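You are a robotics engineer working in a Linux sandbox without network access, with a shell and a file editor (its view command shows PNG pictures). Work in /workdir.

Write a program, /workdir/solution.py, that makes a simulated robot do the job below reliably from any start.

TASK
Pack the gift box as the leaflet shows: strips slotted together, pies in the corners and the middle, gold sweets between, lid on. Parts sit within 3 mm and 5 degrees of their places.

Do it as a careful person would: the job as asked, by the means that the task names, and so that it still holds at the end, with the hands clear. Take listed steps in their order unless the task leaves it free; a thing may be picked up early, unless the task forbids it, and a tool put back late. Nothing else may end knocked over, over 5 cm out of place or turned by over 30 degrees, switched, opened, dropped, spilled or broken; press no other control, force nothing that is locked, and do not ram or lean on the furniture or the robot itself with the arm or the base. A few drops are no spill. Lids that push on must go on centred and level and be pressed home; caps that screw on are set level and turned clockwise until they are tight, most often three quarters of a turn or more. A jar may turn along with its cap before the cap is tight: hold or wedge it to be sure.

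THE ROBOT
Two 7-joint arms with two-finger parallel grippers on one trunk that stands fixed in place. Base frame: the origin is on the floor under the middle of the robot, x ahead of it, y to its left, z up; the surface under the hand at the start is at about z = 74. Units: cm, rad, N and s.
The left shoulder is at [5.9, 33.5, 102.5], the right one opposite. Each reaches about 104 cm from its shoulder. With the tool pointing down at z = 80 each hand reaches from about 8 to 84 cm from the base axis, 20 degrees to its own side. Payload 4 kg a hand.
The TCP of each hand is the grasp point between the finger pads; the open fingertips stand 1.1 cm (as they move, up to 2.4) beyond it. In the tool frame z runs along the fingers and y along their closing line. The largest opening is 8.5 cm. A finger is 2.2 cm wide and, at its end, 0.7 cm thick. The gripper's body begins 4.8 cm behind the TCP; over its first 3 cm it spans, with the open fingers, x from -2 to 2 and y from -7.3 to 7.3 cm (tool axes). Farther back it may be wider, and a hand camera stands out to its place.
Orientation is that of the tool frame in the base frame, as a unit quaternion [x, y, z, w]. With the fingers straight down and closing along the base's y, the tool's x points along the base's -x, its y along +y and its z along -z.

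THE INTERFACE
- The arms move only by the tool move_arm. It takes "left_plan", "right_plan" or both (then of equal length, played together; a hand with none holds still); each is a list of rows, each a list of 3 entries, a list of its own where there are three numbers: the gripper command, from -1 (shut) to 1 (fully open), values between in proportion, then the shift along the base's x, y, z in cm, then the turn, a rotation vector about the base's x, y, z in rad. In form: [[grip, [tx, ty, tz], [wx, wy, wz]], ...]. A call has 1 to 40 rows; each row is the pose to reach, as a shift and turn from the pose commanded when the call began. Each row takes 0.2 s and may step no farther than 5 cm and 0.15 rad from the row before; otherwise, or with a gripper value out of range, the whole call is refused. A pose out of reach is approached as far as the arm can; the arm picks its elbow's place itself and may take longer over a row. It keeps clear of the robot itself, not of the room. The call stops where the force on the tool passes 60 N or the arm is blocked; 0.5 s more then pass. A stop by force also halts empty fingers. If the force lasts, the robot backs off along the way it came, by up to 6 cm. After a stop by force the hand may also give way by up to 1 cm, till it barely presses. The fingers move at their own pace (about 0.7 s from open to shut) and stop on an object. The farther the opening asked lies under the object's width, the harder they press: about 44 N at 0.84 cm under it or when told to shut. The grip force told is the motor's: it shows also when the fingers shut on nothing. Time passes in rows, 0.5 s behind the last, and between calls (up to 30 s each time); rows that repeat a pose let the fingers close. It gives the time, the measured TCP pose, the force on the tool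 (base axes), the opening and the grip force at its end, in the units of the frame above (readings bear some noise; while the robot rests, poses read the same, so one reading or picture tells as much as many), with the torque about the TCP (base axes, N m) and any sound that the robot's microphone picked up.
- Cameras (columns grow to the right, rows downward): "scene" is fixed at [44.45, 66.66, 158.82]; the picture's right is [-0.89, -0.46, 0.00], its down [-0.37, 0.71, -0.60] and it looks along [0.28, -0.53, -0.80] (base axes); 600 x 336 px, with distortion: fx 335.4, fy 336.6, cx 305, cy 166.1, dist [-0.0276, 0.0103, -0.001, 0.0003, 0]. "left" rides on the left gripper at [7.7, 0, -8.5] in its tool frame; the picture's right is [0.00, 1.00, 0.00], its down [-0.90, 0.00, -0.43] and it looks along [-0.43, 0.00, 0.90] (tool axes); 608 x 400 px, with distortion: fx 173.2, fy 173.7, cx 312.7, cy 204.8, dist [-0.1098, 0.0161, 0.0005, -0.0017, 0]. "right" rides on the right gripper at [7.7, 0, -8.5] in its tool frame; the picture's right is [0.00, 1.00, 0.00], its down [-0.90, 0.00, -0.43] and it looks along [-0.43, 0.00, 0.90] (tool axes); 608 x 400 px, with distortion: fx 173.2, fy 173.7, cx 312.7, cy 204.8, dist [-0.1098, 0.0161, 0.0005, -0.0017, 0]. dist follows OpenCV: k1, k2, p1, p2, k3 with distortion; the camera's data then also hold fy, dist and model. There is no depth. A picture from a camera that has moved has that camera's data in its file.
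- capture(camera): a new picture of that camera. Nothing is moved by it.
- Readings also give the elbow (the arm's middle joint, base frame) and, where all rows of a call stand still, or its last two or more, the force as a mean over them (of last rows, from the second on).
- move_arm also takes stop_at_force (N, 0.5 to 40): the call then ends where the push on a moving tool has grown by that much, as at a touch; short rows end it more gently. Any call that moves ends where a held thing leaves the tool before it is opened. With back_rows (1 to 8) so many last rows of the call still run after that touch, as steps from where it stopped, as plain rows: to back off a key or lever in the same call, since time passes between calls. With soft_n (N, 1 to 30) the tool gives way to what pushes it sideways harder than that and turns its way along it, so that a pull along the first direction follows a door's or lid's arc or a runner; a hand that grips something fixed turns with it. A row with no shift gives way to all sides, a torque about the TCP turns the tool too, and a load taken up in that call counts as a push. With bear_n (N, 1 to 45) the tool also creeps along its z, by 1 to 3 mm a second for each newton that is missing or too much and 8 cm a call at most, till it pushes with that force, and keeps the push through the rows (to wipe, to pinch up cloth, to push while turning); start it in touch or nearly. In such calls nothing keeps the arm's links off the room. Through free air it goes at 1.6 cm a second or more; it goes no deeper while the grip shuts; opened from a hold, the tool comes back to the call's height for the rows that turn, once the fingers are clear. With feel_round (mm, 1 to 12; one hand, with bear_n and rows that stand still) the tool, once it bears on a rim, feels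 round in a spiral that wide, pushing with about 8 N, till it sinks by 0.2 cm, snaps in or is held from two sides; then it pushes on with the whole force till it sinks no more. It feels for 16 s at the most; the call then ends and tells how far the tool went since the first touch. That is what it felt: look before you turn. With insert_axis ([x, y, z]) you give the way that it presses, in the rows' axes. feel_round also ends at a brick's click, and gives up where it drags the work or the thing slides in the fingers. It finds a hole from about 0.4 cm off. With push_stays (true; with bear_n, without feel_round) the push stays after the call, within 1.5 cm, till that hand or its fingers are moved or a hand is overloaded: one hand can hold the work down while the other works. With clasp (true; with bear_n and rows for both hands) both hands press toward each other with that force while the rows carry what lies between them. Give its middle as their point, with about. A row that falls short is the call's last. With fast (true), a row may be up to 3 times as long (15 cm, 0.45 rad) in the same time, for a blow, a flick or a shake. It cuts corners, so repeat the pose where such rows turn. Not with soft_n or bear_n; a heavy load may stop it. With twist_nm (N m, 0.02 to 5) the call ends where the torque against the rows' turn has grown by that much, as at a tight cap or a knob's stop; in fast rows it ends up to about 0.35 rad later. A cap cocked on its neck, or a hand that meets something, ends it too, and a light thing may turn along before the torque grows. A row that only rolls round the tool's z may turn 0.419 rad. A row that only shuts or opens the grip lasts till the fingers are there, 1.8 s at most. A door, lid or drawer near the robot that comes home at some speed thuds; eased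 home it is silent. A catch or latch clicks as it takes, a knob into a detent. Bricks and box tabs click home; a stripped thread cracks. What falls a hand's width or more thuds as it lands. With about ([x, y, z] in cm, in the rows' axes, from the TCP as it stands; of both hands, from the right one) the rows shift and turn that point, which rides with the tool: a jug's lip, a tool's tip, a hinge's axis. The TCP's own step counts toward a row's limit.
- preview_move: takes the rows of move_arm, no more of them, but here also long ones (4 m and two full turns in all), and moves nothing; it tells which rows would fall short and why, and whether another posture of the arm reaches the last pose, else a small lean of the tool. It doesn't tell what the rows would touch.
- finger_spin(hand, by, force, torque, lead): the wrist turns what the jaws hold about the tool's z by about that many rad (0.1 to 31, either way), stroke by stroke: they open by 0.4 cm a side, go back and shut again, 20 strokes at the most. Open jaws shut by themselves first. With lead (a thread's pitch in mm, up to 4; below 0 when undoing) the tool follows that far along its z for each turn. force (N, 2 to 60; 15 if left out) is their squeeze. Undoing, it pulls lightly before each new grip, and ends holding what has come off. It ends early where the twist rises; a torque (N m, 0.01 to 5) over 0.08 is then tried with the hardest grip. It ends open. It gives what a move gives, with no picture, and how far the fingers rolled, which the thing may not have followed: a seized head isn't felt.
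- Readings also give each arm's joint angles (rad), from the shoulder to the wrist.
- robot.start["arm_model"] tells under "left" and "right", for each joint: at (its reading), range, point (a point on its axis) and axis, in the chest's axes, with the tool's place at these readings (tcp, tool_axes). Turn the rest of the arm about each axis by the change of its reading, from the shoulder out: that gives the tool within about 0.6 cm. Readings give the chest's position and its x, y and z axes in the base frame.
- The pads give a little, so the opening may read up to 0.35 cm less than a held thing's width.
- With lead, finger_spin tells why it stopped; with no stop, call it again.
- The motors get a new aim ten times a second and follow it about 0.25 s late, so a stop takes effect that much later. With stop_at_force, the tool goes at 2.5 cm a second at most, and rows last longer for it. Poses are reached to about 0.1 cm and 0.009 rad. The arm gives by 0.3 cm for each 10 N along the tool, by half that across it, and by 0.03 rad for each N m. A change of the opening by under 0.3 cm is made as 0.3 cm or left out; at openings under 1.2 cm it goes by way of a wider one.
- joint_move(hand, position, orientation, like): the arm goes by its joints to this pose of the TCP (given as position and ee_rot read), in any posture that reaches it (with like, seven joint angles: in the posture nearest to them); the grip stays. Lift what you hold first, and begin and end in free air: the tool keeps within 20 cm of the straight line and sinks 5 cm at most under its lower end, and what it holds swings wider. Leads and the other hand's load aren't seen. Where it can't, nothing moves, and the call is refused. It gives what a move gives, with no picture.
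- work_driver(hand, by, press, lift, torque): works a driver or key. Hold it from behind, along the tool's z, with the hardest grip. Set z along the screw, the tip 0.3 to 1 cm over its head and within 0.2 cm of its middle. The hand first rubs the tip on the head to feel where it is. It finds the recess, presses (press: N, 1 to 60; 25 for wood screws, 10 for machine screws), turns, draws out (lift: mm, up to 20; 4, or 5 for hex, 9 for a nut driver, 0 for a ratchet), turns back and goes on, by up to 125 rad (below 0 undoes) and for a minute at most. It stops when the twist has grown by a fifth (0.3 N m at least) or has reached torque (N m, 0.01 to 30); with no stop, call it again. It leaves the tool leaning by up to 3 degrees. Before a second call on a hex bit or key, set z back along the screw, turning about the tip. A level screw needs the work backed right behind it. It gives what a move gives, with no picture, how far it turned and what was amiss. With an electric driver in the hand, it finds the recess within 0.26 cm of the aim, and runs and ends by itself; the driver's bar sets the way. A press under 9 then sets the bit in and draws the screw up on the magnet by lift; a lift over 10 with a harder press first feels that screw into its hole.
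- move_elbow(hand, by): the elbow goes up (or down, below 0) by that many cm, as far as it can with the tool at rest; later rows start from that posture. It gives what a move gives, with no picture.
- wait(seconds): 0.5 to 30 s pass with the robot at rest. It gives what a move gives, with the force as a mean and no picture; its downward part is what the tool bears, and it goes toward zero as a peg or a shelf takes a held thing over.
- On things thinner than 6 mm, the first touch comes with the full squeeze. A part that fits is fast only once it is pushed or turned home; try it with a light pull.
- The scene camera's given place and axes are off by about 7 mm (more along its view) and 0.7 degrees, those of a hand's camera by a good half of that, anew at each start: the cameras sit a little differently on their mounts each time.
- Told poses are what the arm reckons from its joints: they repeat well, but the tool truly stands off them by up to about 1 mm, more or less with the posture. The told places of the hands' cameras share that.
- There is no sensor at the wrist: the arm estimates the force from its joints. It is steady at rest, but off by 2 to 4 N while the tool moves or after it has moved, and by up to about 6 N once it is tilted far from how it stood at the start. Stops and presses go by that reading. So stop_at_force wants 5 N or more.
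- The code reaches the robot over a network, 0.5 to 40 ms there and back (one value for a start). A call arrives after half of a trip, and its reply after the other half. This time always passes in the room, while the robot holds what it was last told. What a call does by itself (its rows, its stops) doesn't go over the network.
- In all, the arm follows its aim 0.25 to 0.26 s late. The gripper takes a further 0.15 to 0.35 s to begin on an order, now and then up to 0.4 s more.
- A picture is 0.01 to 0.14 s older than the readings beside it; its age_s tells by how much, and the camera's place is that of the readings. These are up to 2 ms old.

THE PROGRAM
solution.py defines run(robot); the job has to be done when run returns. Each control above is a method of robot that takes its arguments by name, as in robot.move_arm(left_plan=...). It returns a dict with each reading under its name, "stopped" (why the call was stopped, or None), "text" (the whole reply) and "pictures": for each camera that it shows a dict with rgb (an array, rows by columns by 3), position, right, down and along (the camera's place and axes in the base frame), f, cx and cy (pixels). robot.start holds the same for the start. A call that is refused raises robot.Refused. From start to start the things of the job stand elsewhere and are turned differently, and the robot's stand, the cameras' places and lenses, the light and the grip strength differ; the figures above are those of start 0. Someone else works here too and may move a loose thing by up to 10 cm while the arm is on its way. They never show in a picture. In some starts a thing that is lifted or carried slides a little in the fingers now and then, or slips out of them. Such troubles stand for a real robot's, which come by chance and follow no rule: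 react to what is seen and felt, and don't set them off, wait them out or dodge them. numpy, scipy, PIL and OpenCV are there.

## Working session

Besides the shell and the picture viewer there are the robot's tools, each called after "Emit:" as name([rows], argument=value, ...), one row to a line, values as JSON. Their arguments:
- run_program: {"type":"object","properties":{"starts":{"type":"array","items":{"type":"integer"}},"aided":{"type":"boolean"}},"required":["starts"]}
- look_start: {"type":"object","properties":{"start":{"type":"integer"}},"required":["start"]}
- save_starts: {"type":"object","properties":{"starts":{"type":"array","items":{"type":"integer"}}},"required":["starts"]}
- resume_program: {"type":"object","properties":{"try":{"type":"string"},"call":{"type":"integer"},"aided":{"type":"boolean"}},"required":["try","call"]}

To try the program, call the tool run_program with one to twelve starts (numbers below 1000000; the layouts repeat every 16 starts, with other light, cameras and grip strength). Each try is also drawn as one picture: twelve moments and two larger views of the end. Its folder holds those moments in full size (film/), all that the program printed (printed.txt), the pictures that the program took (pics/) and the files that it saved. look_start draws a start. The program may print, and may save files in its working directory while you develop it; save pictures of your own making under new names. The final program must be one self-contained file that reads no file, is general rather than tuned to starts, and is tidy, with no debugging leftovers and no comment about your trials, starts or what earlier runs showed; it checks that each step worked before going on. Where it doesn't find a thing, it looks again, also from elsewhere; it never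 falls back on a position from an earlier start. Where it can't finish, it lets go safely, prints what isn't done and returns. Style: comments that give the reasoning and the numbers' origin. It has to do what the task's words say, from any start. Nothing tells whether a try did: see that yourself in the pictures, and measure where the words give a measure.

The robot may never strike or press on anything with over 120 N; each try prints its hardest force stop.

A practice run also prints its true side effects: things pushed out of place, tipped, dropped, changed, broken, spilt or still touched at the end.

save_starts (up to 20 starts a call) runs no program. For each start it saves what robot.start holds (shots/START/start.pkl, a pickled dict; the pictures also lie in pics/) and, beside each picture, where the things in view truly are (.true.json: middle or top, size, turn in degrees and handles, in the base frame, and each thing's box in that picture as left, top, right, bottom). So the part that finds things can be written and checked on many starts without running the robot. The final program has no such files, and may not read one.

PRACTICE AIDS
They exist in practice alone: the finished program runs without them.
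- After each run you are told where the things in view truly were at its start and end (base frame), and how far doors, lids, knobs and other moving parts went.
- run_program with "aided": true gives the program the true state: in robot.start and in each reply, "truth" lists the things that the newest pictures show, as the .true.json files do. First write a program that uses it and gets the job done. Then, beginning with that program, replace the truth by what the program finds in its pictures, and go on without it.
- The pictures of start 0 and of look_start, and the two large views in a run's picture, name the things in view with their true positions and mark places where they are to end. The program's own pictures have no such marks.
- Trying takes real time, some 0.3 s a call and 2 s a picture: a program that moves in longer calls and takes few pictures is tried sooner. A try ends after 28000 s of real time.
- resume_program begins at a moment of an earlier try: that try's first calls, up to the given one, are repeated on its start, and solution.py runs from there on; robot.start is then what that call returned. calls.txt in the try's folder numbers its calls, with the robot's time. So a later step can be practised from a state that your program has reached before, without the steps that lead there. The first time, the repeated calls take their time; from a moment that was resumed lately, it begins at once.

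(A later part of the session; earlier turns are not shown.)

```bash
cd /workdir && cat src/p7_treats.py src/p9_whole.py
```

```text
    # -- Pies and sweets

    def choose_treat(self, kind):
        """The treat of that kind that is nearest to the box, so that it passes over few others."""
        near = min((T for k, T in self.treats if k == kind), key=lambda T: gap(T, self.box), default=self.slate)

        def find(picture, half):
            found = self.loose_treats(picture, near[:3, 3], half - 5)
            if any(k == kind for k, _ in found):
                self.treats = found + [(k, T) for k, T in self.treats if out_of_view(T, picture, near, half - 5)
                                       and all(gap(T, S) > 3 for _, S in found)]
                return [T for k, T in found if k == kind]

        return min(self.seek("a " + kind, self.right, near[:3, 3], find), key=lambda T: gap(T, near))

    def treat_grips(self, treat, cell):
        """(cost, tool pose, place in the box) of ways to take a treat that also suit its cell."""
        hand, (tips, width, _) = self.right, TREAT_GRIP[cell.kind]
        others, skin = [T for _, T in self.treats if T is not treat], hand_skin(hand.asked)
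        blocks = [b for b in self.all_blocks() if sunk([treat[:3, 3]], [b], 7) > 0.2]
        fingers = list(itertools.product((-0.7, 0.7), (-3.1, 3.1), (0.7, 2.2)))
        for pitch, offset in itertools.product(np.arange(-27, 28, 3) * DEG, cell.places):
            height = max(tips, 0.15 + 1.1 * abs(np.sin(pitch)))
            back = pose([-offset, 0, -tip_length(width)])
            over = [(raised(self.box @ place @ tool_pose(height * Z, 0, pitch) @ back, OVER), place) for place in cell.places[offset]]
            end, place = min(over, key=lambda o: hand.awkwardness(o[0]))
            cost, end_twist = hand.awkwardness(end) + 2 * abs(pitch), hand.split(end)[1]
            for twist in np.arange(10, 290, 10) * DEG:
                T = hand.twisted(treat[:3, 3] + height * Z, twist, pitch) @ back
                room = min((np.linalg.norm(apply(T, fingers)[:, :2] - S[:2, 3], axis=1).min() for S in others), default=9)
                short = max(0, sunk(apply(T, skin), blocks, 0.3))
                yield cost + hand.awkwardness(raised(T, 3.5), end_twist) + 3 * max(0, 3 - room) + 5 * short, T, place

    def pick_treat(self, cell):
        hand, kind = self.right, cell.kind
        treat = self.choose_treat(kind)
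        hand.asked = 4.9
        _, grip, cell.place = min(self.treat_grips(treat, cell), key=lambda o: o[0] + self.failures(o[1]))
        self.tried.append(grip)
        treat = flat(*treat[:3, 3], hand.split(grip)[0])
        grip = inverse(treat) @ grip
        hand.travel(raised(treat @ grip, 3), self.table + 8)
        fit = Fit(TREAT_OUTLINE[kind], treat, [self.look(hand)], SLIDING, 0.7)
        if not trusted([fit], 20, 0.58):
            raise Trouble(f"the {kind} is no longer where it was")
        hand.settle(raised(fit.T @ grip, 2.6))
        if hand.lower((fit.T @ grip)[2, 3], force=5, step=0.4) > 0.3:
            raise Trouble(f"the fingers met something beside the {kind}")
        self.treats = [(k, T) for k, T in self.treats if gap(T, treat) > 2]
        self.pinch(kind, TREAT_GRIP[kind][1], (0, 0.05, 0.1))
        hand.take(fit.T)
        hand.held[1, 3] = 0  # the pads have centred it
        self.tried = []

    def pinch(self, kind, width, further, least=0.3):
        """Close on a treat with about the 7 N from which soft food keeps a dent, and by each of
        further in turn until at least that force is felt. A pie is first just touched; it then
        gives way and feels far less, and a newton holds it."""
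        hand = self.right
        for more in further:
            for under in ((0.05, 0.25) if kind == "pie" else (max(7 / self.firmness, 0.17),)):
                hand.grip(width - under - more)
            forces = []
            for _ in range(3):  # the fingers may still be on their way at first
                hand.wait()
                forces.append(hand.read("grasp_force"))
            if np.mean(forces) > least:
                return
            hand.release(width - more + 0.4)  # the jaws make no steps under 0.3 cm
        raise Trouble(f"the fingers missed the {kind}")

    def place_treat(self, cell):
        hand, place = self.right, cell.place
        release = TREAT_GRIP[cell.kind][2]
        entries = [raised(self.box @ pose(shift) @ place @ inverse(hand.held), OVER) for shift in cell.entries]
        for entry in sorted(entries, key=lambda T: gap(T, hand.tool))[:1]:
            if hand.awkwardness(entry) < 1 and not within(hand.tool, self.box, BOX_HALF):
                hand.travel(entry, entry[2, 3], 3)
        self.bring_over(hand, place, [-2, -2, 0], [2, 2, 2.7])
        seat = self.box @ place @ inverse(hand.held)
        # The fingers stop short of walls and strips, and the treat falls the rest: 2 cm at most.
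        goal = raised(seat, max(0.05, 0.1 + sunk(apply(seat, hand_skin(release)), self.box_blocks(), 0.1)))
        hand.settle(raised(seat, OVER))
        if hand.lower(goal[2, 3] + 0.5, force=5, step=0.4) > 0.2:
            raise Trouble(f"the {cell.kind} met something over its cell")
        hand.move(goal)
        hand.release(release)
        cell.filled = True
        hand.move(raised(hand.aim, 4), 1.5)

    def treat_in(self, cell, picture):
        """The fit of the treat that stands in a cell, if it is of the right kind."""
        fit = Fit(TREAT_OUTLINE[cell.kind], self.box @ pose(cell.middle), [picture], SLIDING, 0.9, self.box_blocks())
        if treat_kind(picture, fit.T[:3, 3], self.yellow[picture.camera]) == cell.kind:
            return trusted([fit], 15, 0.5)

    def centre_treat(self, cell):
        """Look from straight above, and slide the treat to its cell's middle with a fingertip on its top."""
        hand = self.right
        for _ in range(5):
            point = apply(self.box, cell.middle)
            view = tool_pose([*point[:2], self.table + 9], hand.split(hand.tool)[0]) @ pose(-5 * X)
            hand.asked = 8.5
            hand.travel(hand.drawn_in(view), self.table + 8)
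            picture = self.look(hand)
            if not self.see_box(hand, picture):
                continue
            fit = self.treat_in(cell, picture)
            if not fit:
                self.lost_at, cell.filled = pose(point), False
                raise Trouble(f"the {cell.kind} does not stand in its cell")
            shift = apply(self.box, cell.middle) - fit.T[:3, 3]
            if np.linalg.norm(shift) < 0.15:  # 3 mm are allowed, and the fit is good to half a millimetre
                cell.centred = True
                return
            # Pressing 0.15 cm deep takes under 4 N; the first 0.15 cm of the slide only bend the arm.
            touch = tool_pose(Z * (TREAT_HEIGHT[cell.kind] + tip_length(0) - 0.15), 0)
            touch = self.best_turn(hand, fit.T, inverse(touch), 4) @ touch
            hand.asked = 0
            hand.move(raised(touch, 2.5))
            hand.settle(raised(touch, 0.8))
            hand.move(touch, 0.3)
            hand.move(pose(shift + 0.15 * unit(shift)) @ touch, 0.1)
            hand.move(raised(hand.aim, 2.5), 1)
        raise Trouble(f"the {cell.kind} does not come to the middle of its cell")

    def take_stock(self):
        """Look into the box to check that the cells still hold their treats."""
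        picture = self.look_at(self.right, self.box[:3, 3], 11, 70 * DEG)
        if not self.see_box(self.right, picture):
            raise Trouble("the box has been moved")
        for cell in self.cells:
            fit = cell.filled and self.treat_in(cell, picture)
            cell.filled = bool(fit)
            cell.centred = cell.centred and cell.filled and np.hypot(*fit.step[:2]) < 0.27

    # -- Fallen pies and sweets

    def standing(self):
        """(kind, pose) of all treats that are known to stand upright."""
        return self.treats + [(c.kind, self.box @ pose(c.middle)) for c in self.cells if c.filled]

    def look_round(self, point):
        """Pictures from above and from four sides, by up to 45 degrees aslant."""
        hand, pictures = self.right, [self.look_at(self.right, point, 11)]
        for twist, side in ((45, 1), (45, -1), (135, -1), (135, 1)):
            above = hand.twisted(np.array([*point[:2], self.table + CARRY]), twist * DEG)
            views = [above @ pose([-6, side * y, 0]) for y in (17, 13, 9, 5)]
            for view in [T for T in views if hand.awkwardness(T) < 0.5][:1]:
                hand.travel(view, self.table + CARRY)
                pictures.append(self.look(hand))
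        return pictures

    def seek_fallen_treat(self):
        """(kind, pose) of a treat that is not among the known ones, or None."""
        hand, near, yellow = self.right, self.lost_at[:3, 3], self.yellow["right"]
        known = treat_blocks(self.standing()) + [(self.lid, np.array([BOX_HALF + 0.5, BOX_HALF + 0.5, LID_TOP]))]
        known += [(raised(T, half[2]), half * [1, 1, 0] + 0.15) for T, half in self.box_blocks()[:4]]  # the pale rim
        pictures = [self.look_at(hand, point + side * Y, 18)
                    for point in (self.slate[:3, 3], near, self.box[:3, 3]) for side in (-5, 5)]
        for spot in find_strays(pictures, (self.slate + self.box)[:3, 3] / 2, 39, self.table, yellow, known, self.ground.on_table):
            found = fit_fallen_treat(self.look_round(spot), spot, yellow, self.standing(), self.box_blocks(), self.floor_under)
            if found:
                return found

    def pick_fallen_treat(self, kind, treat):
        """Take a treat at its widest, from as near to its top side as there is room for."""
        hand, blocks = self.right, self.all_blocks() + treat_blocks(self.standing())
        body = apply(treat, turned(TREAT_SHAPE[kind] + PIE_CUP * (kind == "pie"), 48))
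        waist = apply(treat, max(TREAT_SHAPE[kind])[1] * Z)
        # On its side in a cell, a pie leaves the fingers room only at its top and its foot.
        by_ends = kind == "pie" and within(treat, self.box, BOX_HALF) and abs(treat[2, 2]) < 0.5
        options = []
        for yaw, play in itertools.product(heading(treat[:3, 2]) + np.arange(0, 360, 15) * DEG, (1.2, 0.5)):
            across = along(yaw + np.pi / 2)
            spread = (body - waist) @ across
            full, middle = np.ptp(spread), waist + across * (spread.max() + spread.min()) / 2
            # The fingers need room all the way in, or they would clamp a strip along with the treat.
            skin = np.vstack([hand_skin(full + play), hand_skin(full - 0.4)])
            for pitch in np.arange(-45, 31, 15) * DEG:
                T = tool_pose(middle, yaw, pitch) @ pose(Z * (0.8 - tip_length(full)))
                T = raised(T, max(0, 0.05 + sunk(apply(T, skin), blocks, 0.1)))
                x, y, z = apply(inverse(T), body).T
                y = np.r_[0, y[(np.abs(x) < 1) & (z < tip_length(full))]]  # what the pads can reach of it
                options.append((self.lean_cost(T) + np.arccos(np.clip(-T[:3, 2] @ treat[:3, 2], -1, 1)) + 0.3 / play
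                                + (apply(T, tip_length(full) * Z) - waist)[2] + 5 * (full - np.ptp(y))
                                + 2 * abs(by_ends - abs(across @ treat[:3, 2])) + self.failures(T), T, np.ptp(y), full + play))
        _, grip, width, hand.asked = min(options, key=lambda o: o[0])
        self.tried.append(grip)
        hand.travel(raised(grip, 3.5), self.table + CARRY + 1)
        hand.settle(raised(grip, 3))
        if hand.lower(grip[2, 3], force=5) > 0.1:
            hand.move(raised(hand.tool, 0.1))
        self.pinch(kind, width + 0.1, np.arange(0, 0.9, 0.1), 1.0)
        hand.take(treat)
        hand.move(raised(hand.aim, 4), 1)
        hand.check_load()

    def lean_cost(self, T):
        """As awkwardness, for poses that lean far: the wrist cannot point the fingers back at the shoulder."""
        hand = self.right
        return hand.awkwardness(raised(T, 5)) + 10 * max(0, -T[:3, 2] @ along(hand.azimuth(T[:3, 3])) - 0.3)

    def stand_up(self):
        """Set the held treat down on a free spot, as upright as a lean of the hand can make it.
        Within 45 degrees it drops onto its foot; if not, the next round finishes the turn."""
        hand, blocks = self.right, self.all_blocks() + treat_blocks(self.standing())
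        middle, skin = apply(hand.held, 1.3 * Z), hand_skin(hand.opening + 1.2)
        spots = [self.slate @ pose([x, y, 0]) for x, y in itertools.product((-6.5, 0, 6.5), repeat=2)]
        spots += [flat(x, y, self.table) for x, y in itertools.product((42, 50), range(-30, 11, 10))
                  if not self.taken()[self.ground.covered(flat(x, y, 0), 7)].any()]
        options = []
        for spot in spots:
            crowd = sum(max(0, 7.5 - gap(spot, T)) for _, T in self.treats)
            for twist, pitch in itertools.product(np.arange(15, 290, 30) * DEG, np.arange(-55, 26, 10) * DEG):
                T = hand.twisted(spot[:3, 3] + 2 * Z, twist, pitch) @ pose(-middle)
                tilt = np.arccos(np.clip((T @ hand.held)[2, 2], -1, 1))
                T = raised(T, min(0.1, tilt - 0.5))  # upright, its middle is 1.3 cm high; on an edge, 2 cm
                short = max(0, 0.3 + sunk(apply(T, skin), blocks, 0.3))
                way = 0.02 * gap(T, hand.aim) + 0.4 * abs(twist - hand.split(hand.aim)[1])  # such a grip may not last
                options.append((self.lean_cost(T) + crowd + way + 3 * tilt + 2 * short, raised(T, short)))
        goal = min(options, key=lambda o: o[0])[1]
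        hand.travel(raised(goal, 3), self.table + CARRY + 1, 3)
        hand.lower(goal[2, 3], force=5)
        hand.check_load()
        hand.release(hand.opening + 1.2)
        self.lost_at = hand.tool @ hand.held
        hand.move(raised(hand.aim, 5), 1.5)

    def mend_treats(self):
        """Until all treats are known to stand upright, and in the box only in cells of their kind."""
        for _ in range(6):
            if self.right.holding:
                self.stand_up()
            self.take_stock()
            picture = self.look_at(self.right, self.slate[:3, 3], 18)
            seen = self.loose_treats(picture, self.slate[:3, 3], 22)
            self.treats = [(kind, T) for kind, T in self.treats
                           if any(gap(T, S) < 0.5 for _, S in seen) or out_of_view(T, picture, self.slate, 18)]
            found = len(self.standing()) < len(self.cells) and self.seek_fallen_treat()
            if not found:
                self.lost_at, self.tried = None, []
                return
            kind, self.lost_at = found
            standing = self.lost_at[2, 3] == self.floor_under(self.lost_at)
            cell = min(self.cells, key=lambda c: gap(self.box @ pose(c.middle), self.lost_at))
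            if standing and not within(self.lost_at, self.box, BOX_HALF):
                self.treats.append(found)
            elif standing and cell.kind == kind:
                cell.filled = True
                self.centre_treat(cell)
            else:
                self.pick_fallen_treat(*found)
        raise Trouble("a fallen treat does not come to stand upright")

    # -- Filling the cells

    def fill(self, cell):
        hand = self.right
        self.park(self.left)
        if self.lost_at is not None:
            self.mend_treats()
        if not cell.filled:
            if not hand.holding:
                self.pick_treat(cell)
            self.place_treat(cell)
        self.centre_treat(cell)

    def pack_treats(self):
        for _ in range(3):
            for cell in self.cells:
                if not cell.centred:
                    self.attempt("a " + cell.kind, lambda: self.fill(cell), 12)
            self.attempt("the last look into the box", self.take_stock)
            if all(cell.centred for cell in self.cells):
                return
        raise Trouble("the treats do not stay in their places")

    # -- The whole

    def back_off(self, hand):
        """Straight up to a safe height, with the load if it is still there."""
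        if hand.tool[2, 3] < self.table + CARRY:
            if not hand.still_holds():
                hand.release(min(max(hand.asked, hand.opening + 0.4), 8.5))
            hand.move(hand.drawn_in(at_height(hand.aim, self.table + CARRY), 73), 2)

    def attempt(self, what, step, tries=6):
        """Do a step; after a trouble, back off and do it again from what is then found."""
        for k in range(tries):
            try:
                for hand in self.hands * (k > 0):
                    self.back_off(hand)
                return step()
            except (Trouble, self.robot.Refused) as trouble:
                print(f"{what}: {trouble}")
        raise Trouble(f"gave up on {what}")

    def let_go(self):
        """Put back whatever is held, and lift both hands clear."""
        for hand in self.hands:
            if hand.still_holds():
                hand.travel(raised(hand.source, 3), self.table + CARRY, 3)
                hand.lower(hand.source[2, 3], force=5)
                hand.release(min(hand.opening + 0.8, 8.5))
            self.back_off(hand)

    def do(self):
        self.attempt("the elbow", self.tuck_elbow, 2)
        self.attempt("the survey", self.survey, 2)
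        self.attempt("the box", self.fetch_box)
        self.attempt("the table's height", self.touch_floor, 3)
        for hand in (self.right, self.left):
            self.attempt("a camera", lambda: self.calibrate(hand), 3)
        z = BOX_FLOOR + STRIP[2] / 2 - BOX_RIM
        for groove in (flat(GROOVE, 0, z, np.pi / 2), flat(-GROOVE, 0, z, np.pi / 2),
                       flat(0, -GROOVE, z), flat(0, GROOVE, z)):
            self.attempt("a strip", lambda: self.pack_strip(groove), 8)
        self.attempt("the box", self.fetch_box)
        self.pack_treats()
        self.attempt("the lid", self.close_box, 10)
        self.closed = True
        for hand in self.hands:
            self.attempt("the hands", lambda: self.park(hand))

    def report(self):
        missing = {"strips": 4 - len(self.seated), "lid": int(not self.closed)}
        for kind in TREAT_HEIGHT:
            missing[kind + "s"] = sum(cell.kind == kind and not cell.centred for cell in self.cells)
        left = ", ".join(f"{what} ({count})" for what, count in missing.items() if count)
        return "Not in place: " + left if left else "The box is packed and closed."


def run(robot):
    job = Job(robot)
    for step in (job.do, lambda: job.attempt("letting go", job.let_go, 3)):
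        try:
            step()
        except Trouble as trouble:
            print(trouble)
    print(job.report())
```

```bash
cd /workdir && cat src/p5_job.py
```

```text
# ---- The job -----------------------------------------------------------------------
CARRY = 9.5                       # TCP over the table at which anything held passes over the box
HANDS_APART = 5.5                 # along a strip that both hold: their bodies are 4 cm thick
OVER = BOX_RIM - BOX_FLOOR + 1.0  # a part this far over its seat clears the rim, even if it slides a little


def squared(T, yaw, period=np.pi / 2):
    """The same place, named by the one of its equal turns that is nearest to yaw."""
    own = heading(T[:3, 0])
    return T @ flat(0, 0, 0, yaw + wrap(own - yaw, period) - own)


def within(T, square, half):
    return np.abs(apply(inverse(square), T[:3, 3])[:2]).max() < half


def out_of_view(treat, picture, centre, half):
    """Whether a search that far round centre could have missed that treat."""
    return gap(treat, centre) > half - 4 or not picture.sees(apply(treat, turned([(2, 2)], 6))).all()


class Cell:
    """One of the nine compartments, at (i, j) from the middle one."""

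    def __init__(self, i, j):
        self.middle = np.array([i, j, 0]) * 2 * GROOVE + Z * (BOX_FLOOR - BOX_RIM)
        self.kind = "sweet" if (i + j) % 2 else "pie"
        # The fingers close across the line to the box's middle, which keeps them off the walls; in the
        # middle cell along a diagonal, where there is most room. In a corner they also stand 0.6 cm
        # nearer the middle than the pie. The places are listed by that offset along the tool's x.
        yaws = np.arctan2(j, i) + np.array([0, np.pi]) if i or j else np.arange(1, 8, 2) * np.pi / 4
        places = [flat(*self.middle, yaw) for yaw in yaws]
        self.places = {-0.6: places[:1], 0.6: places[1:]} if i and j else {0.0: places}
        self.place = None  # the one that suits the grip on its treat
        # A pie in a sweet's cell would leave the fingers no room to get it out. So pies are carried
        # over their own cells only: along a diagonal, from one of these shifts off their place.
        self.entries = [2 * GROOVE * np.array([2 * a - i, 2 * b - j, 0])
                        for a, b in itertools.product((1, -1), repeat=2) if a * j == b * i]
        self.filled = self.centred = False


class Job:
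    def __init__(self, robot):
        self.robot, self.reading = robot, robot.start
        self.left, self.right = self.hands = Hand(self, "left", 1), Hand(self, "right", -1)
        self.table = 74.0  # as told; the touch on the box's floor refines it
        self.box = self.lid = self.slate = self.rack = self.ground = None
        self.strips, self.treats = [], []  # poses of those still to be packed
        self.seated = []                   # strips in the box, in its frame
        self.lost_at = None                # where a part went missing, until that is seen to
        self.taken_from = None             # where the last strip was picked up
        self.tried = []                    # grips that have failed on the part at hand
        self.yellow = self.firmness = self.watched = None
        self.box_sought = self.closed = False
        self.cells = [Cell(i, j) for i, j in ((1, 1), (-1, 1), (0, 0), (1, -1), (-1, -1),
                                              (0, -1), (-1, 0), (1, 0), (0, 1))]

    # -- Looking

    def look(self, hand=None):
        """A picture from that hand's camera, or from the scene camera."""
        name = hand.name if hand else "scene"
        self.left.wait()  # a picture may be 0.14 s old, and the arms have to be at rest in it
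        data = self.robot.capture(camera=name)["pictures"][name]
        blocks = [b for h in self.hands for b in hand_blocks(h.tool, h.opening * (h.opening > 1), h is hand)]
        picture = Picture(data, hand.mount if hand else np.zeros(6), blocks)
        picture.camera = name
        return picture

    def other(self, hand):
        return self.right if hand is self.left else self.left

    def park(self, hand):
        """Out of the other hand's way and off the wall; the camera stands out by 11 cm."""
        y = max(hand.side * max(25, hand.side * self.box[1, 3] + 32), self.ground.right_edge + 16)
        goal = hand.twisted(np.array([40, y, self.table + 24]), 25 * DEG)
        if gap(hand.tool, goal) > 3:
            hand.travel(goal, self.table + 14)

    def tuck_elbow(self):
        """The table has a wall on its right, and the arms do not keep clear of the room by
        themselves. With the third joint positive the right elbow leans inwards, and stays so."""
        hand = self.right
        if hand.read("joint angles")[2] < 0:
            self.look_out(self.left)
            point = np.array([48, -20, self.table + 29])
            goal = tool_pose(point, hand.azimuth(point) + 20 * DEG)
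            self.reading = self.robot.joint_move(hand=hand.name, position=point.tolist(),
                                                 orientation=Rotation.from_matrix(goal[:3, :3]).as_quat().tolist(),
                                                 like=[0.9, 0.4, 1.0, 1.6, -0.4, 1.2, -2.4])
            hand.aim, hand.way = hand.tool, hand.free_way()

    def look_out(self, hand, x=48, y=20, pitch=22 * DEG):
        """A picture of the whole table from high up."""
        hand.asked = hand.asked if hand.holding else 8.5
        hand.travel(hand.twisted(np.array([x, y * hand.side, self.table + 29]), 5 * DEG, pitch), self.table + 14)
        return self.look(hand)

    def look_at(self, hand, point, height=14, twist=30 * DEG):
        """A picture from over the point; where that is out of reach, the hand leans towards it."""
        hand.asked = hand.asked if hand.holding else 8.5
        upright = hand.twisted(np.array([*point[:2], self.table + height]), twist) @ pose(-4 * X)
        outward = along(hand.azimuth(point))
        for lean in np.arange(0, 50, 5) * DEG:
            goal = pose(upright[:3, 3] - np.tan(lean) * (height - 2) * outward,
                        turn(np.cross(outward, Z) * lean) @ upright[:3, :3])
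            if hand.stretch(goal) < REACH[1]:
                break
        hand.travel(hand.drawn_in(goal), self.table + CARRY + 2)
        return self.look(hand)

    def seek(self, what, hand, near, find, picture=None):
        """What find(picture, half) makes of the first view that shows the thing: the picture at
        hand, then from over where it was, then the whole table through each camera."""
        views = [(lambda: picture, 25)] if picture else []
        views += [(lambda: self.look_at(hand, near), 25), (lambda: self.look_at(hand, near, 24, 80 * DEG), 35),
                  (lambda: self.look_out(hand), 55), (self.look, 55)]
        for view, half in views:
            found = find(view(), half)
            if found:
                return found
        raise Trouble(f"{what} is not to be seen")

    def box_blocks(self):
        """Walls and seated strips, to tell what they hide."""
        walls = [block([BOX_HALF - BOX_WALL, -BOX_HALF, -BOX_RIM], [BOX_HALF, BOX_HALF, 0],
                       self.box @ flat(0, 0, 0, k * np.pi / 2)) for k in range(4)]
        return walls + [(self.box @ T, STRIP / 2) for T in self.seated]

    def all_blocks(self):
        """Everything that a finger could meet, but for pies and sweets. The rack is a plate of
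        11 by 13.2 cm with a comb, 1 cm wide, along each of its long sides."""
        rack = at_height(self.rack, self.table)
        return self.box_blocks() + [(T, STRIP / 2) for T in self.strips] + [
            block([0, -99, 0], [199, 99, self.table]),
            block([-BOX_HALF, -BOX_HALF, -BOX_RIM], [BOX_HALF, BOX_HALF, BOX_FLOOR - BOX_RIM], self.box),
            block([-BOX_HALF, -BOX_HALF, -LID_TOP], [BOX_HALF, BOX_HALF, 0], self.lid),
            block([-KNOB_RADIUS, -KNOB_RADIUS, 0], [KNOB_RADIUS, KNOB_RADIUS, KNOB_HEIGHT], self.lid),
            block([-SLATE_HALF, -SLATE_HALF, -SLATE_TOP], [SLATE_HALF, SLATE_HALF, 0], self.slate),
            block([-5.5, -6.6, 0], [5.5, 6.6, RACK_SEAT], rack),
            block([-5.5, -6.6, 0], [-4.5, 6.6, RACK_COMB], rack), block([4.5, -6.6, 0], [5.5, 6.6, RACK_COMB], rack)]

    def see_box(self, hand, picture, blocks=()):
        """Measure the box anew. Returns its fit if it stood where it was thought to, else None."""
        # Until the camera is calibrated, its own error shows as height and lean of the box.
        freedom, reaches = (UPRIGHT, (0.35, 0.8, 1.4)) if hand.mount.any() else ((1, 1, 1, 0.2, 0.2, 1), (1.3, 2.0, 2.8))
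        # Some views show little of the rim; right after a search for the box, that little will do.
        count, share = (45, 0.55) if self.box_sought else (70, 0.72)
        fit = trusted(fits_near(box_outline, self.box, picture, freedom, reaches, blocks), count, share)
        self.box_sought = not fit
        if fit:
            self.box = flat(*fit.T[:2, 3], self.table + BOX_RIM, heading(fit.T[:3, 0]))
            return fit
        near = self.box[:3, 3]
        fit = self.seek("the box", hand, near, lambda p, half: trusted(find_box(p, near, half, self.table)), picture)
        self.box = at_height(squared(fit.T, heading(self.box[:3, 0])), self.table + BOX_RIM)
        return None

    def loose_strips(self, picture, near, half):
        found = find_strips(picture, near, half, self.table + RACK_SEAT + STRIP[2] / 2)
        return [f for f in found if gap(f.T, self.lid) > 11 and gap(f.T, self.box) > 9
                and self.ground.headroom(f.T[:3, 3]) > 2]

    def floor_under(self, T):
        """Height of what a treat would stand on there: the box's floor, the slate or the table."""
        for thing, half, height in ((self.box, BOX_HALF, BOX_FLOOR), (self.slate, SLATE_HALF + 0.5, SLATE_TOP)):
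            if within(T, thing, half):
                return self.table + height
        return self.table

    def loose_treats(self, picture, near, half):
        """(kind, pose) of pies and sweets outside the box, each at the height of what it stands on."""
        found = []
        for kind, fit in find_treats(picture, near, half, self.table + SLATE_TOP, self.yellow[picture.camera]):
            if self.floor_under(fit.T) == self.table:
                fit = Fit(TREAT_OUTLINE[kind], at_height(fit.T, self.table), [picture], SLIDING, 1.0)
            if not within(fit.T, self.box, BOX_HALF) and self.ground.headroom(fit.T[:3, 3]) > 1:
                found.append((kind, fit.T))
        return found

    def survey(self):
        """Find everything roughly, and map the table."""
        middle = np.array([68.0, 5.0, 0])
        for shift, pitch in ((0, 22), (8, 12), (-5, 35)):
            pictures = [self.look_out(h, 48 + shift, 22, pitch * DEG) for h in self.hands] + [self.look()]

            def best(find, z):
                return trusted(sorted((f for p in pictures[:2] for f in find(p, middle, 50, z)), key=lambda f: -f.count)
                               + find(pictures[2], middle, 50, z))

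            fits = (best(find_box, self.table), best(find_lid, self.table + LID_TOP),
                    best(find_slate, self.table + SLATE_TOP))
            if all(fits):
                break
        else:
            raise Trouble("box, lid and slate are not all to be seen")
        self.box, self.lid, self.slate = (at_height(squared(f.T, 0), self.table + z)
                                          for f, z in zip(fits, (BOX_RIM, LID_TOP, SLATE_TOP)))
        self.ground = Ground(pictures, self.table, self.box, self.lid, self.slate)
        self.yellow = dict(zip(("left", "right", "scene"), self.ground.yellow))
        self.treats = self.loose_treats(pictures[1], self.slate[:3, 3], 25)
        near = self.lid[:3, 3] - 20 * X
        fits = self.seek("the strips", self.left, near, lambda p, half: self.loose_strips(p, near, half + 5), pictures[0])
        self.note_strips([f.T for f in fits])

    def note_strips(self, strips):
        """The rack is hard to see, but while it is full it lies under the strips' common middle."""
        self.strips = strips
        if self.rack is None or len(strips) == 4:
            self.rack = pose(np.mean([T[:3, 3] for T in strips], 0), strips[0][:3, :3])

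    # -- Bringing the box within reach

    def taken(self, box=True, lid=True):
        """The cells of the map where nothing can be put."""
        things = [(self.slate, SLATE_HALF), (self.rack, (9, 7.5))] + [(T, 2.5) for _, T in self.treats]
        things += [(self.box, BOX_HALF)] * box + [(self.lid, BOX_HALF)] * lid
        return np.any([~self.ground.top] + [self.ground.covered(T, half) for T, half in things], 0)

    def box_strain(self, point):
        """By how many cm a box there would miss the zone where both hands can work upright in it.
        The right one goes to cells 8 cm from its middle; a camera stands out 11 cm further."""
        left, right = (np.linalg.norm(point[:2] - h.shoulder[:2]) for h in self.hands)
        return (max(0, right - 62.5) + max(0, left - 66) + max(0, 40 - min(left, right))
                + max(0, 18 - self.ground.headroom(point)))

    def box_shift(self):
        """The shortest free straight pull that brings the box best into that zone."""
        inner = self.ground.points[self.taken(box=False) & ~self.ground.covered(self.box, BOX_HALF + 0.7)]
        local = (inner - self.box[:2, 3]) @ self.box[:2, :2]
        local = local[np.abs(local).max(1) < 42]
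        options = [(self.box_strain(self.box[:3, 3]), np.zeros(3))]
        for angle in np.arange(0, 360, 5) * DEG:
            for length in np.arange(1, 30):
                shift = length * along(angle)
                room = np.abs(local - shift[:2] @ self.box[:2, :2]).max(1).min(initial=99) - BOX_HALF
                if room < 0.6:
                    break
                point = self.box[:3, 3] + shift
                # The zone is tried 1 cm further out too, so that the box ends well inside it.
                strain = self.box_strain(point) + 0.3 * self.box_strain(point + X)
                options.append((strain + 0.02 * length + 0.2 * max(0, 2 - room), shift))
        return min(options, key=lambda o: o[0])[1]

    def wall_grips(self, hand):
        """Tool poses that pinch a wall between its grooves, 1.1 cm deep."""
        for k, offset, flip, pitch in itertools.product(range(4), (0, 5.6, -5.6), (1, -1), (0, 15, -15, 30, -30)):
            side = self.box @ flat(0, 0, 0, k * np.pi / 2)
            T = side @ tool_pose([BOX_HALF - BOX_WALL / 2, offset, 1.3], flip * np.pi / 2, pitch * DEG)
            yield hand.awkwardness(raised(T, 4)) + 0.05 * abs(offset) + 0.02 * abs(pitch), T

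    def fetch_box(self):
        """Pull the box over the table, by a wall, until both hands can work in it."""
        for _ in range(4):
            shift = self.box_shift() if self.box_strain(self.box[:3, 3]) > 0.5 else np.zeros(3)
            if np.linalg.norm(shift) < 1.5:
                return
            _, grip, hand = min(((cost + hand.awkwardness(pose(shift) @ T) + 0.01 * hand.stretch(T), T, hand)
                                 for hand in self.hands if not hand.holding for cost, T in self.wall_grips(hand)),
                                key=lambda o: o[0])
            self.park(self.other(hand))
            on_box = inverse(self.box) @ grip
            hand.asked = 3.4
            hand.travel(hand.drawn_in(raised(grip, 5)), self.table + CARRY)
            if not self.see_box(hand, self.look(hand)):
                continue
            hand.move(raised(self.box @ on_box, 2))
            if hand.lower((self.box @ on_box)[2, 3], step=0.4) > 0.3:
                hand.move(raised(hand.aim, 4))
                continue
            hand.grip(0)
            if abs(hand.opening - BOX_WALL) < 0.3:
                hand.feel(shift, force=15, step=0.8)
                self.box = at_height(flat(*(hand.tool @ inverse(on_box))[:3, 3], heading(self.box[:3, 0])), self.box[2, 3])
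            hand.grip(2.5)
            hand.move(hand.drawn_in(raised(hand.aim, 6)))
            self.see_box(hand, self.look(hand))
        raise Trouble("the box does not come within reach")

    # -- Calibration

    def touch_floor(self):
        """The height of the table, from touching the box's floor with shut fingers."""
        hand = self.right
        for _ in range(3):
            self.fetch_box()
            self.park(self.left)
            hand.asked = 0
            hand.travel(hand.twisted(self.box[:3, 3] + 7 * Z, 25 * DEG), self.table + CARRY)
            if self.see_box(hand, self.look(hand)):
                floor = self.table + BOX_FLOOR + tip_length(0)
                hand.lower(floor + 1.2, step=0.5)
                touched = hand.lower(floor - 1.5, force=5, step=0.15)
                error = hand.tool[2, 3] - floor
                # Newtons per cm of asked squeeze: the full force comes at 0.84 cm, and
                # empty jaws show three quarters of it.
                self.firmness = hand.read("grasp_force") / 0.75 / 0.84
                hand.move(raised(hand.aim, 7))
                if touched and abs(error) < 1.5:
                    self.table += error
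                    self.box, self.lid, self.slate = (raised(T, error) for T in (self.box, self.lid, self.slate))
                    return
        raise Trouble("the floor of the box could not be touched")

    def calibrate(self, hand):
        """Find the camera's true place on the hand: only with that do views of the box from
        different sides, heights and leans agree on where it stands."""
        self.park(self.other(hand))
        hand.asked = 8.5
        views = ((20, 15, 0, 3), (65, 11, 15, 0), (110, 17, -15, 3), (155, 12, 0, 0), (200, 14, 15, -2))
        seen = []
        for twist, height, pitch, ahead in views + views[-2::-1] + views[1:]:
            goal = hand.twisted(np.array([*self.box[:2, 3], self.table + height]), twist * DEG, pitch * DEG)
            goal = hand.drawn_in(goal @ pose(-ahead * X))
            if hand.awkwardness(goal, twist * DEG) > 1.5:
                continue
            hand.travel(goal, self.table + CARRY)
            picture = self.look(hand)
            fit = self.see_box(hand, picture)
            seen = seen[1 - len(views):] + [(picture, fit.count)] if fit else []
            if len(seen) == len(views):
                pictures, counts = zip(*seen)
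                for reach in (1.5, 0.5):
                    fit = Fit(box_outline, self.box if reach > 1 else fit.T, pictures, reach=reach, mount=hand.mount)
                if fit.count > 0.85 * sum(counts):  # a view from before the box was moved would cost a fifth
                    self.box = fit.T
                    return
                hand.mount[:] = 0
        raise Trouble(f"the views of the {hand.name} camera do not agree")
```

```bash
cd /workdir && cat src/p4_hand.py; sed -n 225,232p runs/043_start134/calls.txt | cut -c1-300; cat dev/rp.py; cat dev/mk.sh dev/final.sh
```

```text
# ---- Moving ------------------------------------------------------------------------
DOWN = np.diag([-1.0, 1.0, -1.0])  # fingers down, closing along y, camera towards the robot
WRIST = 30.95                      # from the TCP back to the wrist's centre
REACH = (36.0, 71.0)               # shoulder to wrist with a well bent elbow; straight it is 73.5


class Trouble(Exception):
    """A step went wrong in a way that looking again and retrying may mend."""


def tool_pose(point, yaw, pitch=0.0, roll=0.0):
    """A positive pitch points the fingers away from the camera's side."""
    return pose(point, turn(Z * yaw) @ turn(-Y * pitch) @ turn(X * roll) @ DOWN)


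def raised(T, height):
    return pose(T[:3, 3] + Z * height, T[:3, :3])


def at_height(T, z):
    return raised(T, z - T[2, 3])


def blend(A, B, share):
    """The pose that share of the way from A to B."""
    spin = Rotation.from_matrix(B[:3, :3] @ A[:3, :3].T).as_rotvec()
    return pose(A[:3, 3] + share * (B[:3, 3] - A[:3, 3]), turn(share * spin) @ A[:3, :3])


def gap(A, B):
    """Level distance between two poses."""
    return np.linalg.norm(A[:2, 3] - B[:2, 3])


class Hand:
    def __init__(self, job, name, side):
        self.job, self.name, self.side = job, name, side
        self.shoulder = np.array([5.9, 33.5 * side, 102.5])
        self.mount = np.zeros(6)
        self.asked = 8.5
        self.aim = self.tool  # the commanded pose, from which rows count
        self.source = None    # while it has a load: its own pose as it took it ...
        self.held = None      # ... and the load's pose in the tool frame
        self.way = self.free_way()

    def free_way(self):
        """The last joint ends about where the camera points at the shoulder. Its sign near
        there tells which way round the free full turn lies."""
        return self.side * np.sign(self.read("joint angles")[6])

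    def read(self, what):
        return self.job.reading[f"{self.name}_{what}"]

    @property
    def tool(self):
        return pose(self.read("position"), Rotation.from_quat(self.read("ee_rot")).as_matrix())

    @property
    def opening(self):
        return self.read("grip_width")

    @property
    def holding(self):
        return self.source is not None

    def take(self, T):
        self.source, self.held = self.aim, inverse(self.tool) @ T

    def still_holds(self):
        """Idle fingers read up to 0.2 N; shut on nothing they read more, but no opening. A pie
        gives so much that they may read next to nothing on it, and then the camera decides."""
        if not self.holding:
            return False
        if self.opening > 0.12:
            for _ in range(3):
                if self.read("grasp_force") > 0.35:
                    return True
                self.wait()
            if treat_at(self.job.look(self), apply(self.tool @ self.held, 2 * Z), self.job.yellow[self.name]):
                return True
        self.source, self.job.lost_at = None, self.tool @ self.held
        return False

    def check_load(self):
        if self.holding and not self.still_holds():
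            raise Trouble("it has slipped out of the fingers")

    def wait(self, seconds=0.5):
        self.job.reading = self.job.robot.wait(seconds=seconds)

    def azimuth(self, point):
        return heading(point[:2] - self.shoulder[:2])

    def stretch(self, T):
        return np.linalg.norm(T[:3, 3] - WRIST * T[:3, 2] - self.shoulder)

    def split(self, T):
        """Yaw, counted within the wrist's free turn; that count from the turn's start; the lean."""
        axis = np.cross(-Z, T[:3, 2])
        lean = unit(axis) * np.arctan2(np.linalg.norm(axis), -T[2, 2])
        yaw = heading(-(turn(-lean) @ T[:3, 0]))
        azimuth = self.azimuth(T[:3, 3] - WRIST * T[:3, 2])
        twist = (self.way * (yaw - azimuth) + 40 * DEG) % (2 * np.pi) - 40 * DEG
        return azimuth + self.way * twist, twist, turn(-Z * yaw) @ lean

    def twisted(self, point, twist, pitch=0.0):
        """The pose at point whose camera is turned by twist away from the shoulder."""
        return tool_pose(point, self.azimuth(point) + self.way * twist, pitch)

    def awkwardness(self, T, twist=70 * DEG):
        """A cost: over 1 where the pose nears the end of the reach or the turn, or a tall thing."""
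        own, stretch = self.split(T)[1], self.stretch(T)
        cost = 0.1 * abs(own - twist) + 5 * max(0, 10 * DEG - own, own - 290 * DEG)
        cost += 0.5 * max(0, stretch - REACH[1], REACH[0] - stretch)
        ground = self.job.ground
        for part, radius in (([8, 0, -10], 4.5), ([0, 4, -7], 4.5), ([0, -4, -7], 4.5), ([0, 0, -WRIST], 7)):
            point = apply(T, part)
            cost += 0.5 * max(0, radius - min(ground.headroom(point), point[1] - ground.right_edge))
        return cost

    def drawn_in(self, T, limit=REACH[1] + 1):
        """The pose itself, or moved towards the shoulder until it is in reach."""
        wrist = T[:3, 3] - WRIST * T[:3, 2] - self.shoulder
        excess = np.linalg.norm(wrist[:2]) - np.sqrt(max(limit ** 2 - wrist[2] ** 2, 0))
        return pose(T[:3, 3] - max(excess, 0) * along(heading(wrist)), T[:3, :3])

    def send(self, steps, **options):
        """Play (shift, turn) steps; returns why the call stopped, or None."""
        grip = float(np.clip(2 * self.asked / 8.5 - 1, -1, 1))
        rows = [[grip, [float(v) for v in shift], [float(v) for v in spin]] for shift, spin in steps]
        self.job.reading = self.job.robot.move_arm(**{self.name + "_plan": rows}, **options)
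        stopped, (shift, spin), start = self.job.reading["stopped"], steps[-1], self.aim
        self.aim = pose(start[:3, 3] + shift, turn(spin) @ start[:3, :3])
        if stopped and "line" in stopped and shift.any():
            self.aim = blend(start, self.aim, (self.tool[:3, 3] - start[:3, 3]) @ shift / (shift @ shift))
        elif stopped:
            self.aim = self.tool
        if stopped:
            self.check_load()
        return stopped

    def grip(self, opening):
        self.asked = opening
        self.send([(np.zeros(3), np.zeros(3))])

    def release(self, opening):
        self.source = None
        self.grip(opening)

    def move(self, goal, pace=4.0):
        """Straight to a pose through free air, pace in cm a row, easing in and out."""
        part, stops = 0, 0
        while part < 1:
            start = self.aim
            (yaw0, _, lean0), (yaw1, _, lean1) = self.split(start), self.split(goal)
            # The lean turns with a load, which so stays level. That of an empty hand
            # changes straight in the room, which keeps the wrist within reach.
            drift = 0 if self.holding else yaw1 - yaw0
            lean1 = turn(Z * drift) @ lean1
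            shift, angle = goal[:3, 3] - start[:3, 3], abs(yaw1 - yaw0) + np.linalg.norm(lean1 - lean0)
            rows = max(np.linalg.norm(shift) / pace, angle / 0.135, 1e-3)
            part = min(1, 20 / rows)  # 20 rows stay under half a turn, where rotation vectors wrap
            speeds = np.r_[0.6, np.ones(int(np.ceil(rows * part)) - 1), 0.4] if rows > 0.3 else np.ones(1)
            steps = []
            for s in np.cumsum(speeds) / speeds.sum() * part:
                lean = turn(-Z * s * drift) @ (lean0 + s * (lean1 - lean0))
                R = turn(Z * (yaw0 + s * (yaw1 - yaw0))) @ turn(lean) @ DOWN
                steps.append((s * shift, Rotation.from_matrix(R @ start[:3, :3].T).as_rotvec()))
            stopped = self.send(steps)
            if not stopped:
                # Friction in the joints leaves half a millimetre at random; only what lasts is made up for.
                shift, angle = self.miss(self.aim)
                self.aim = blend(self.aim, self.tool, 0.25 if shift < 0.25 and angle < 0.02 else 1)
                stopped = "it fell short" if shift > 1.5 or angle > 0.08 else None
            if stopped:  # with no force on the tool and the load still there, it is safe to go on
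                part, stops = 0, stops + 1
                if stops > 3 or "force" in stopped or np.linalg.norm(self.read("wrist_force")) > 10:
                    raise Trouble(f"the {self.name} arm was stopped: {stopped}")

    def miss(self, goal):
        tool = self.tool
        return (np.linalg.norm(goal[:3, 3] - tool[:3, 3]),
                Rotation.from_matrix(goal[:3, :3] @ tool[:3, :3].T).magnitude())

    def settle(self, goal, pace=4.0):
        """Move to within a millimetre or so."""
        for _ in range(3):
            self.move(goal, pace)
            shift, angle = self.miss(goal)
            if shift < 0.13 and angle < 0.012:
                break

    def travel(self, goal, height, pace=4.0):
        """Up to that height, across, and down to the goal."""
        if self.tool[2, 3] < height - 0.5:
            self.move(self.drawn_in(at_height(self.aim, height), 73), min(pace, 2.5))
        if goal[2, 3] < height - 0.5:
            self.move(self.drawn_in(at_height(goal, height)), pace)
        self.move(goal, pace)

    def feel(self, shift, force=6.0, step=0.25):
        """A slow straight move that ends at a touch; tells whether there was one."""
        n = int(np.clip(np.ceil(np.linalg.norm(shift) / step), 1, 40))
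        return bool(self.send([(shift * (k + 1) / n, np.zeros(3)) for k in range(n)], stop_at_force=force))

    def lower(self, z, force=6.0, step=0.25):
        """Feel straight down to that height; returns how far above it the hand was stopped. The
        force reading also jumps by itself, so a stop counts only if a second try gets no further."""
        short = np.inf
        for _ in range(6):
            if not self.feel(Z * (z - self.aim[2, 3]), force, step):
                return 0.0
            before, short = short, max(self.tool[2, 3] - z, 0)
            if short < 0.2 or before - short < 0.12:
                break
        return short
225 318.5 s wait
226 318.5 s capture
227 321.3 s move_arm
228 322.3 s wait
229 322.4 s capture
230 324.1 s move_arm
231 325.1 s wait
232 325.1 s capture
# offline: replay a run with its own solution.py, collect pictures with the job's state
import sys,pickle,os,copy
exec(open('/workdir/dev/lib.py').read())
class Replay:
    class Refused(Exception): pass
    def __init__(s,run):
        s.rec=pickle.load(open(f'/workdir/runs/{run}/rec.pkl','rb')); s.i=0; s.start=s.dec(s.rec[0][2])
    def dec(s,o):
        o=dict(o); o['pictures']={c:dict(p,rgb=cv2.imdecode(p['rgb'],1)) for c,p in o['pictures'].items()}; return o
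    def __getattr__(s,name):
        def call(**kw):
            s.i+=1
            if s.i>=len(s.rec): raise SystemExit
            n,k,o=s.rec[s.i]; assert n==name,(s.i,n,name); return s.dec(o)
        return call
def shots(run):
    """dict call -> Picture with .st (job state)"""
    f=f'/workdir/runs/{run}/looks.pkl'
    rec=pickle.load(open(f'/workdir/runs/{run}/rec.pkl','rb'))
    if not os.path.exists(f):
        ns={'__name__':'x'}; exec(open(f'/workdir/runs/{run}/solution.py').read(),ns); L={}; R=Replay(run); l0=ns['Job'].look
        def look(self,hand=None):
            p=l0(self,hand)
            L[R.i]=copy.deepcopy(dict(cam=p.camera,mount=p.mount,blocks=p.blocks,box=self.box,lid=self.lid,seated=self.seated,table=self.table,tool=hand and hand.tool,opening=hand and hand.opening,yellow=getattr(self,'yellow',None)))
            return p
        ns['Job'].look=look; ns['_print']=lambda *a:None
        try: ns['run'](R)
        except SystemExit: pass
        pickle.dump(L,open(f,'wb'))
    L=pickle.load(open(f,'rb')); out={}
    for i,st in L.items():
        d=rec[i][2]['pictures'][st['cam']]; p=Picture(dict(d,rgb=cv2.imdecode(d['rgb'],1)),st['mount'],st['blocks']); p.st=st; p.camera=st['cam']; p.truth=rec[i][2].get('truth') or []; p.i=i; out[i]=p
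    return out
#!/bin/bash
cd /workdir; cat src/p*.py > /tmp/final.py; cat /tmp/final.py dev/dbg.py $@ > solution.py; python3 -m py_compile solution.py && python3 -m pyflakes /tmp/final.py 2>/dev/null
#!/bin/bash
cd /workdir; cat src/p*.py | grep -v '# DEV' > solution.py; python3 -m py_compile solution.py; wc -l solution.py
```

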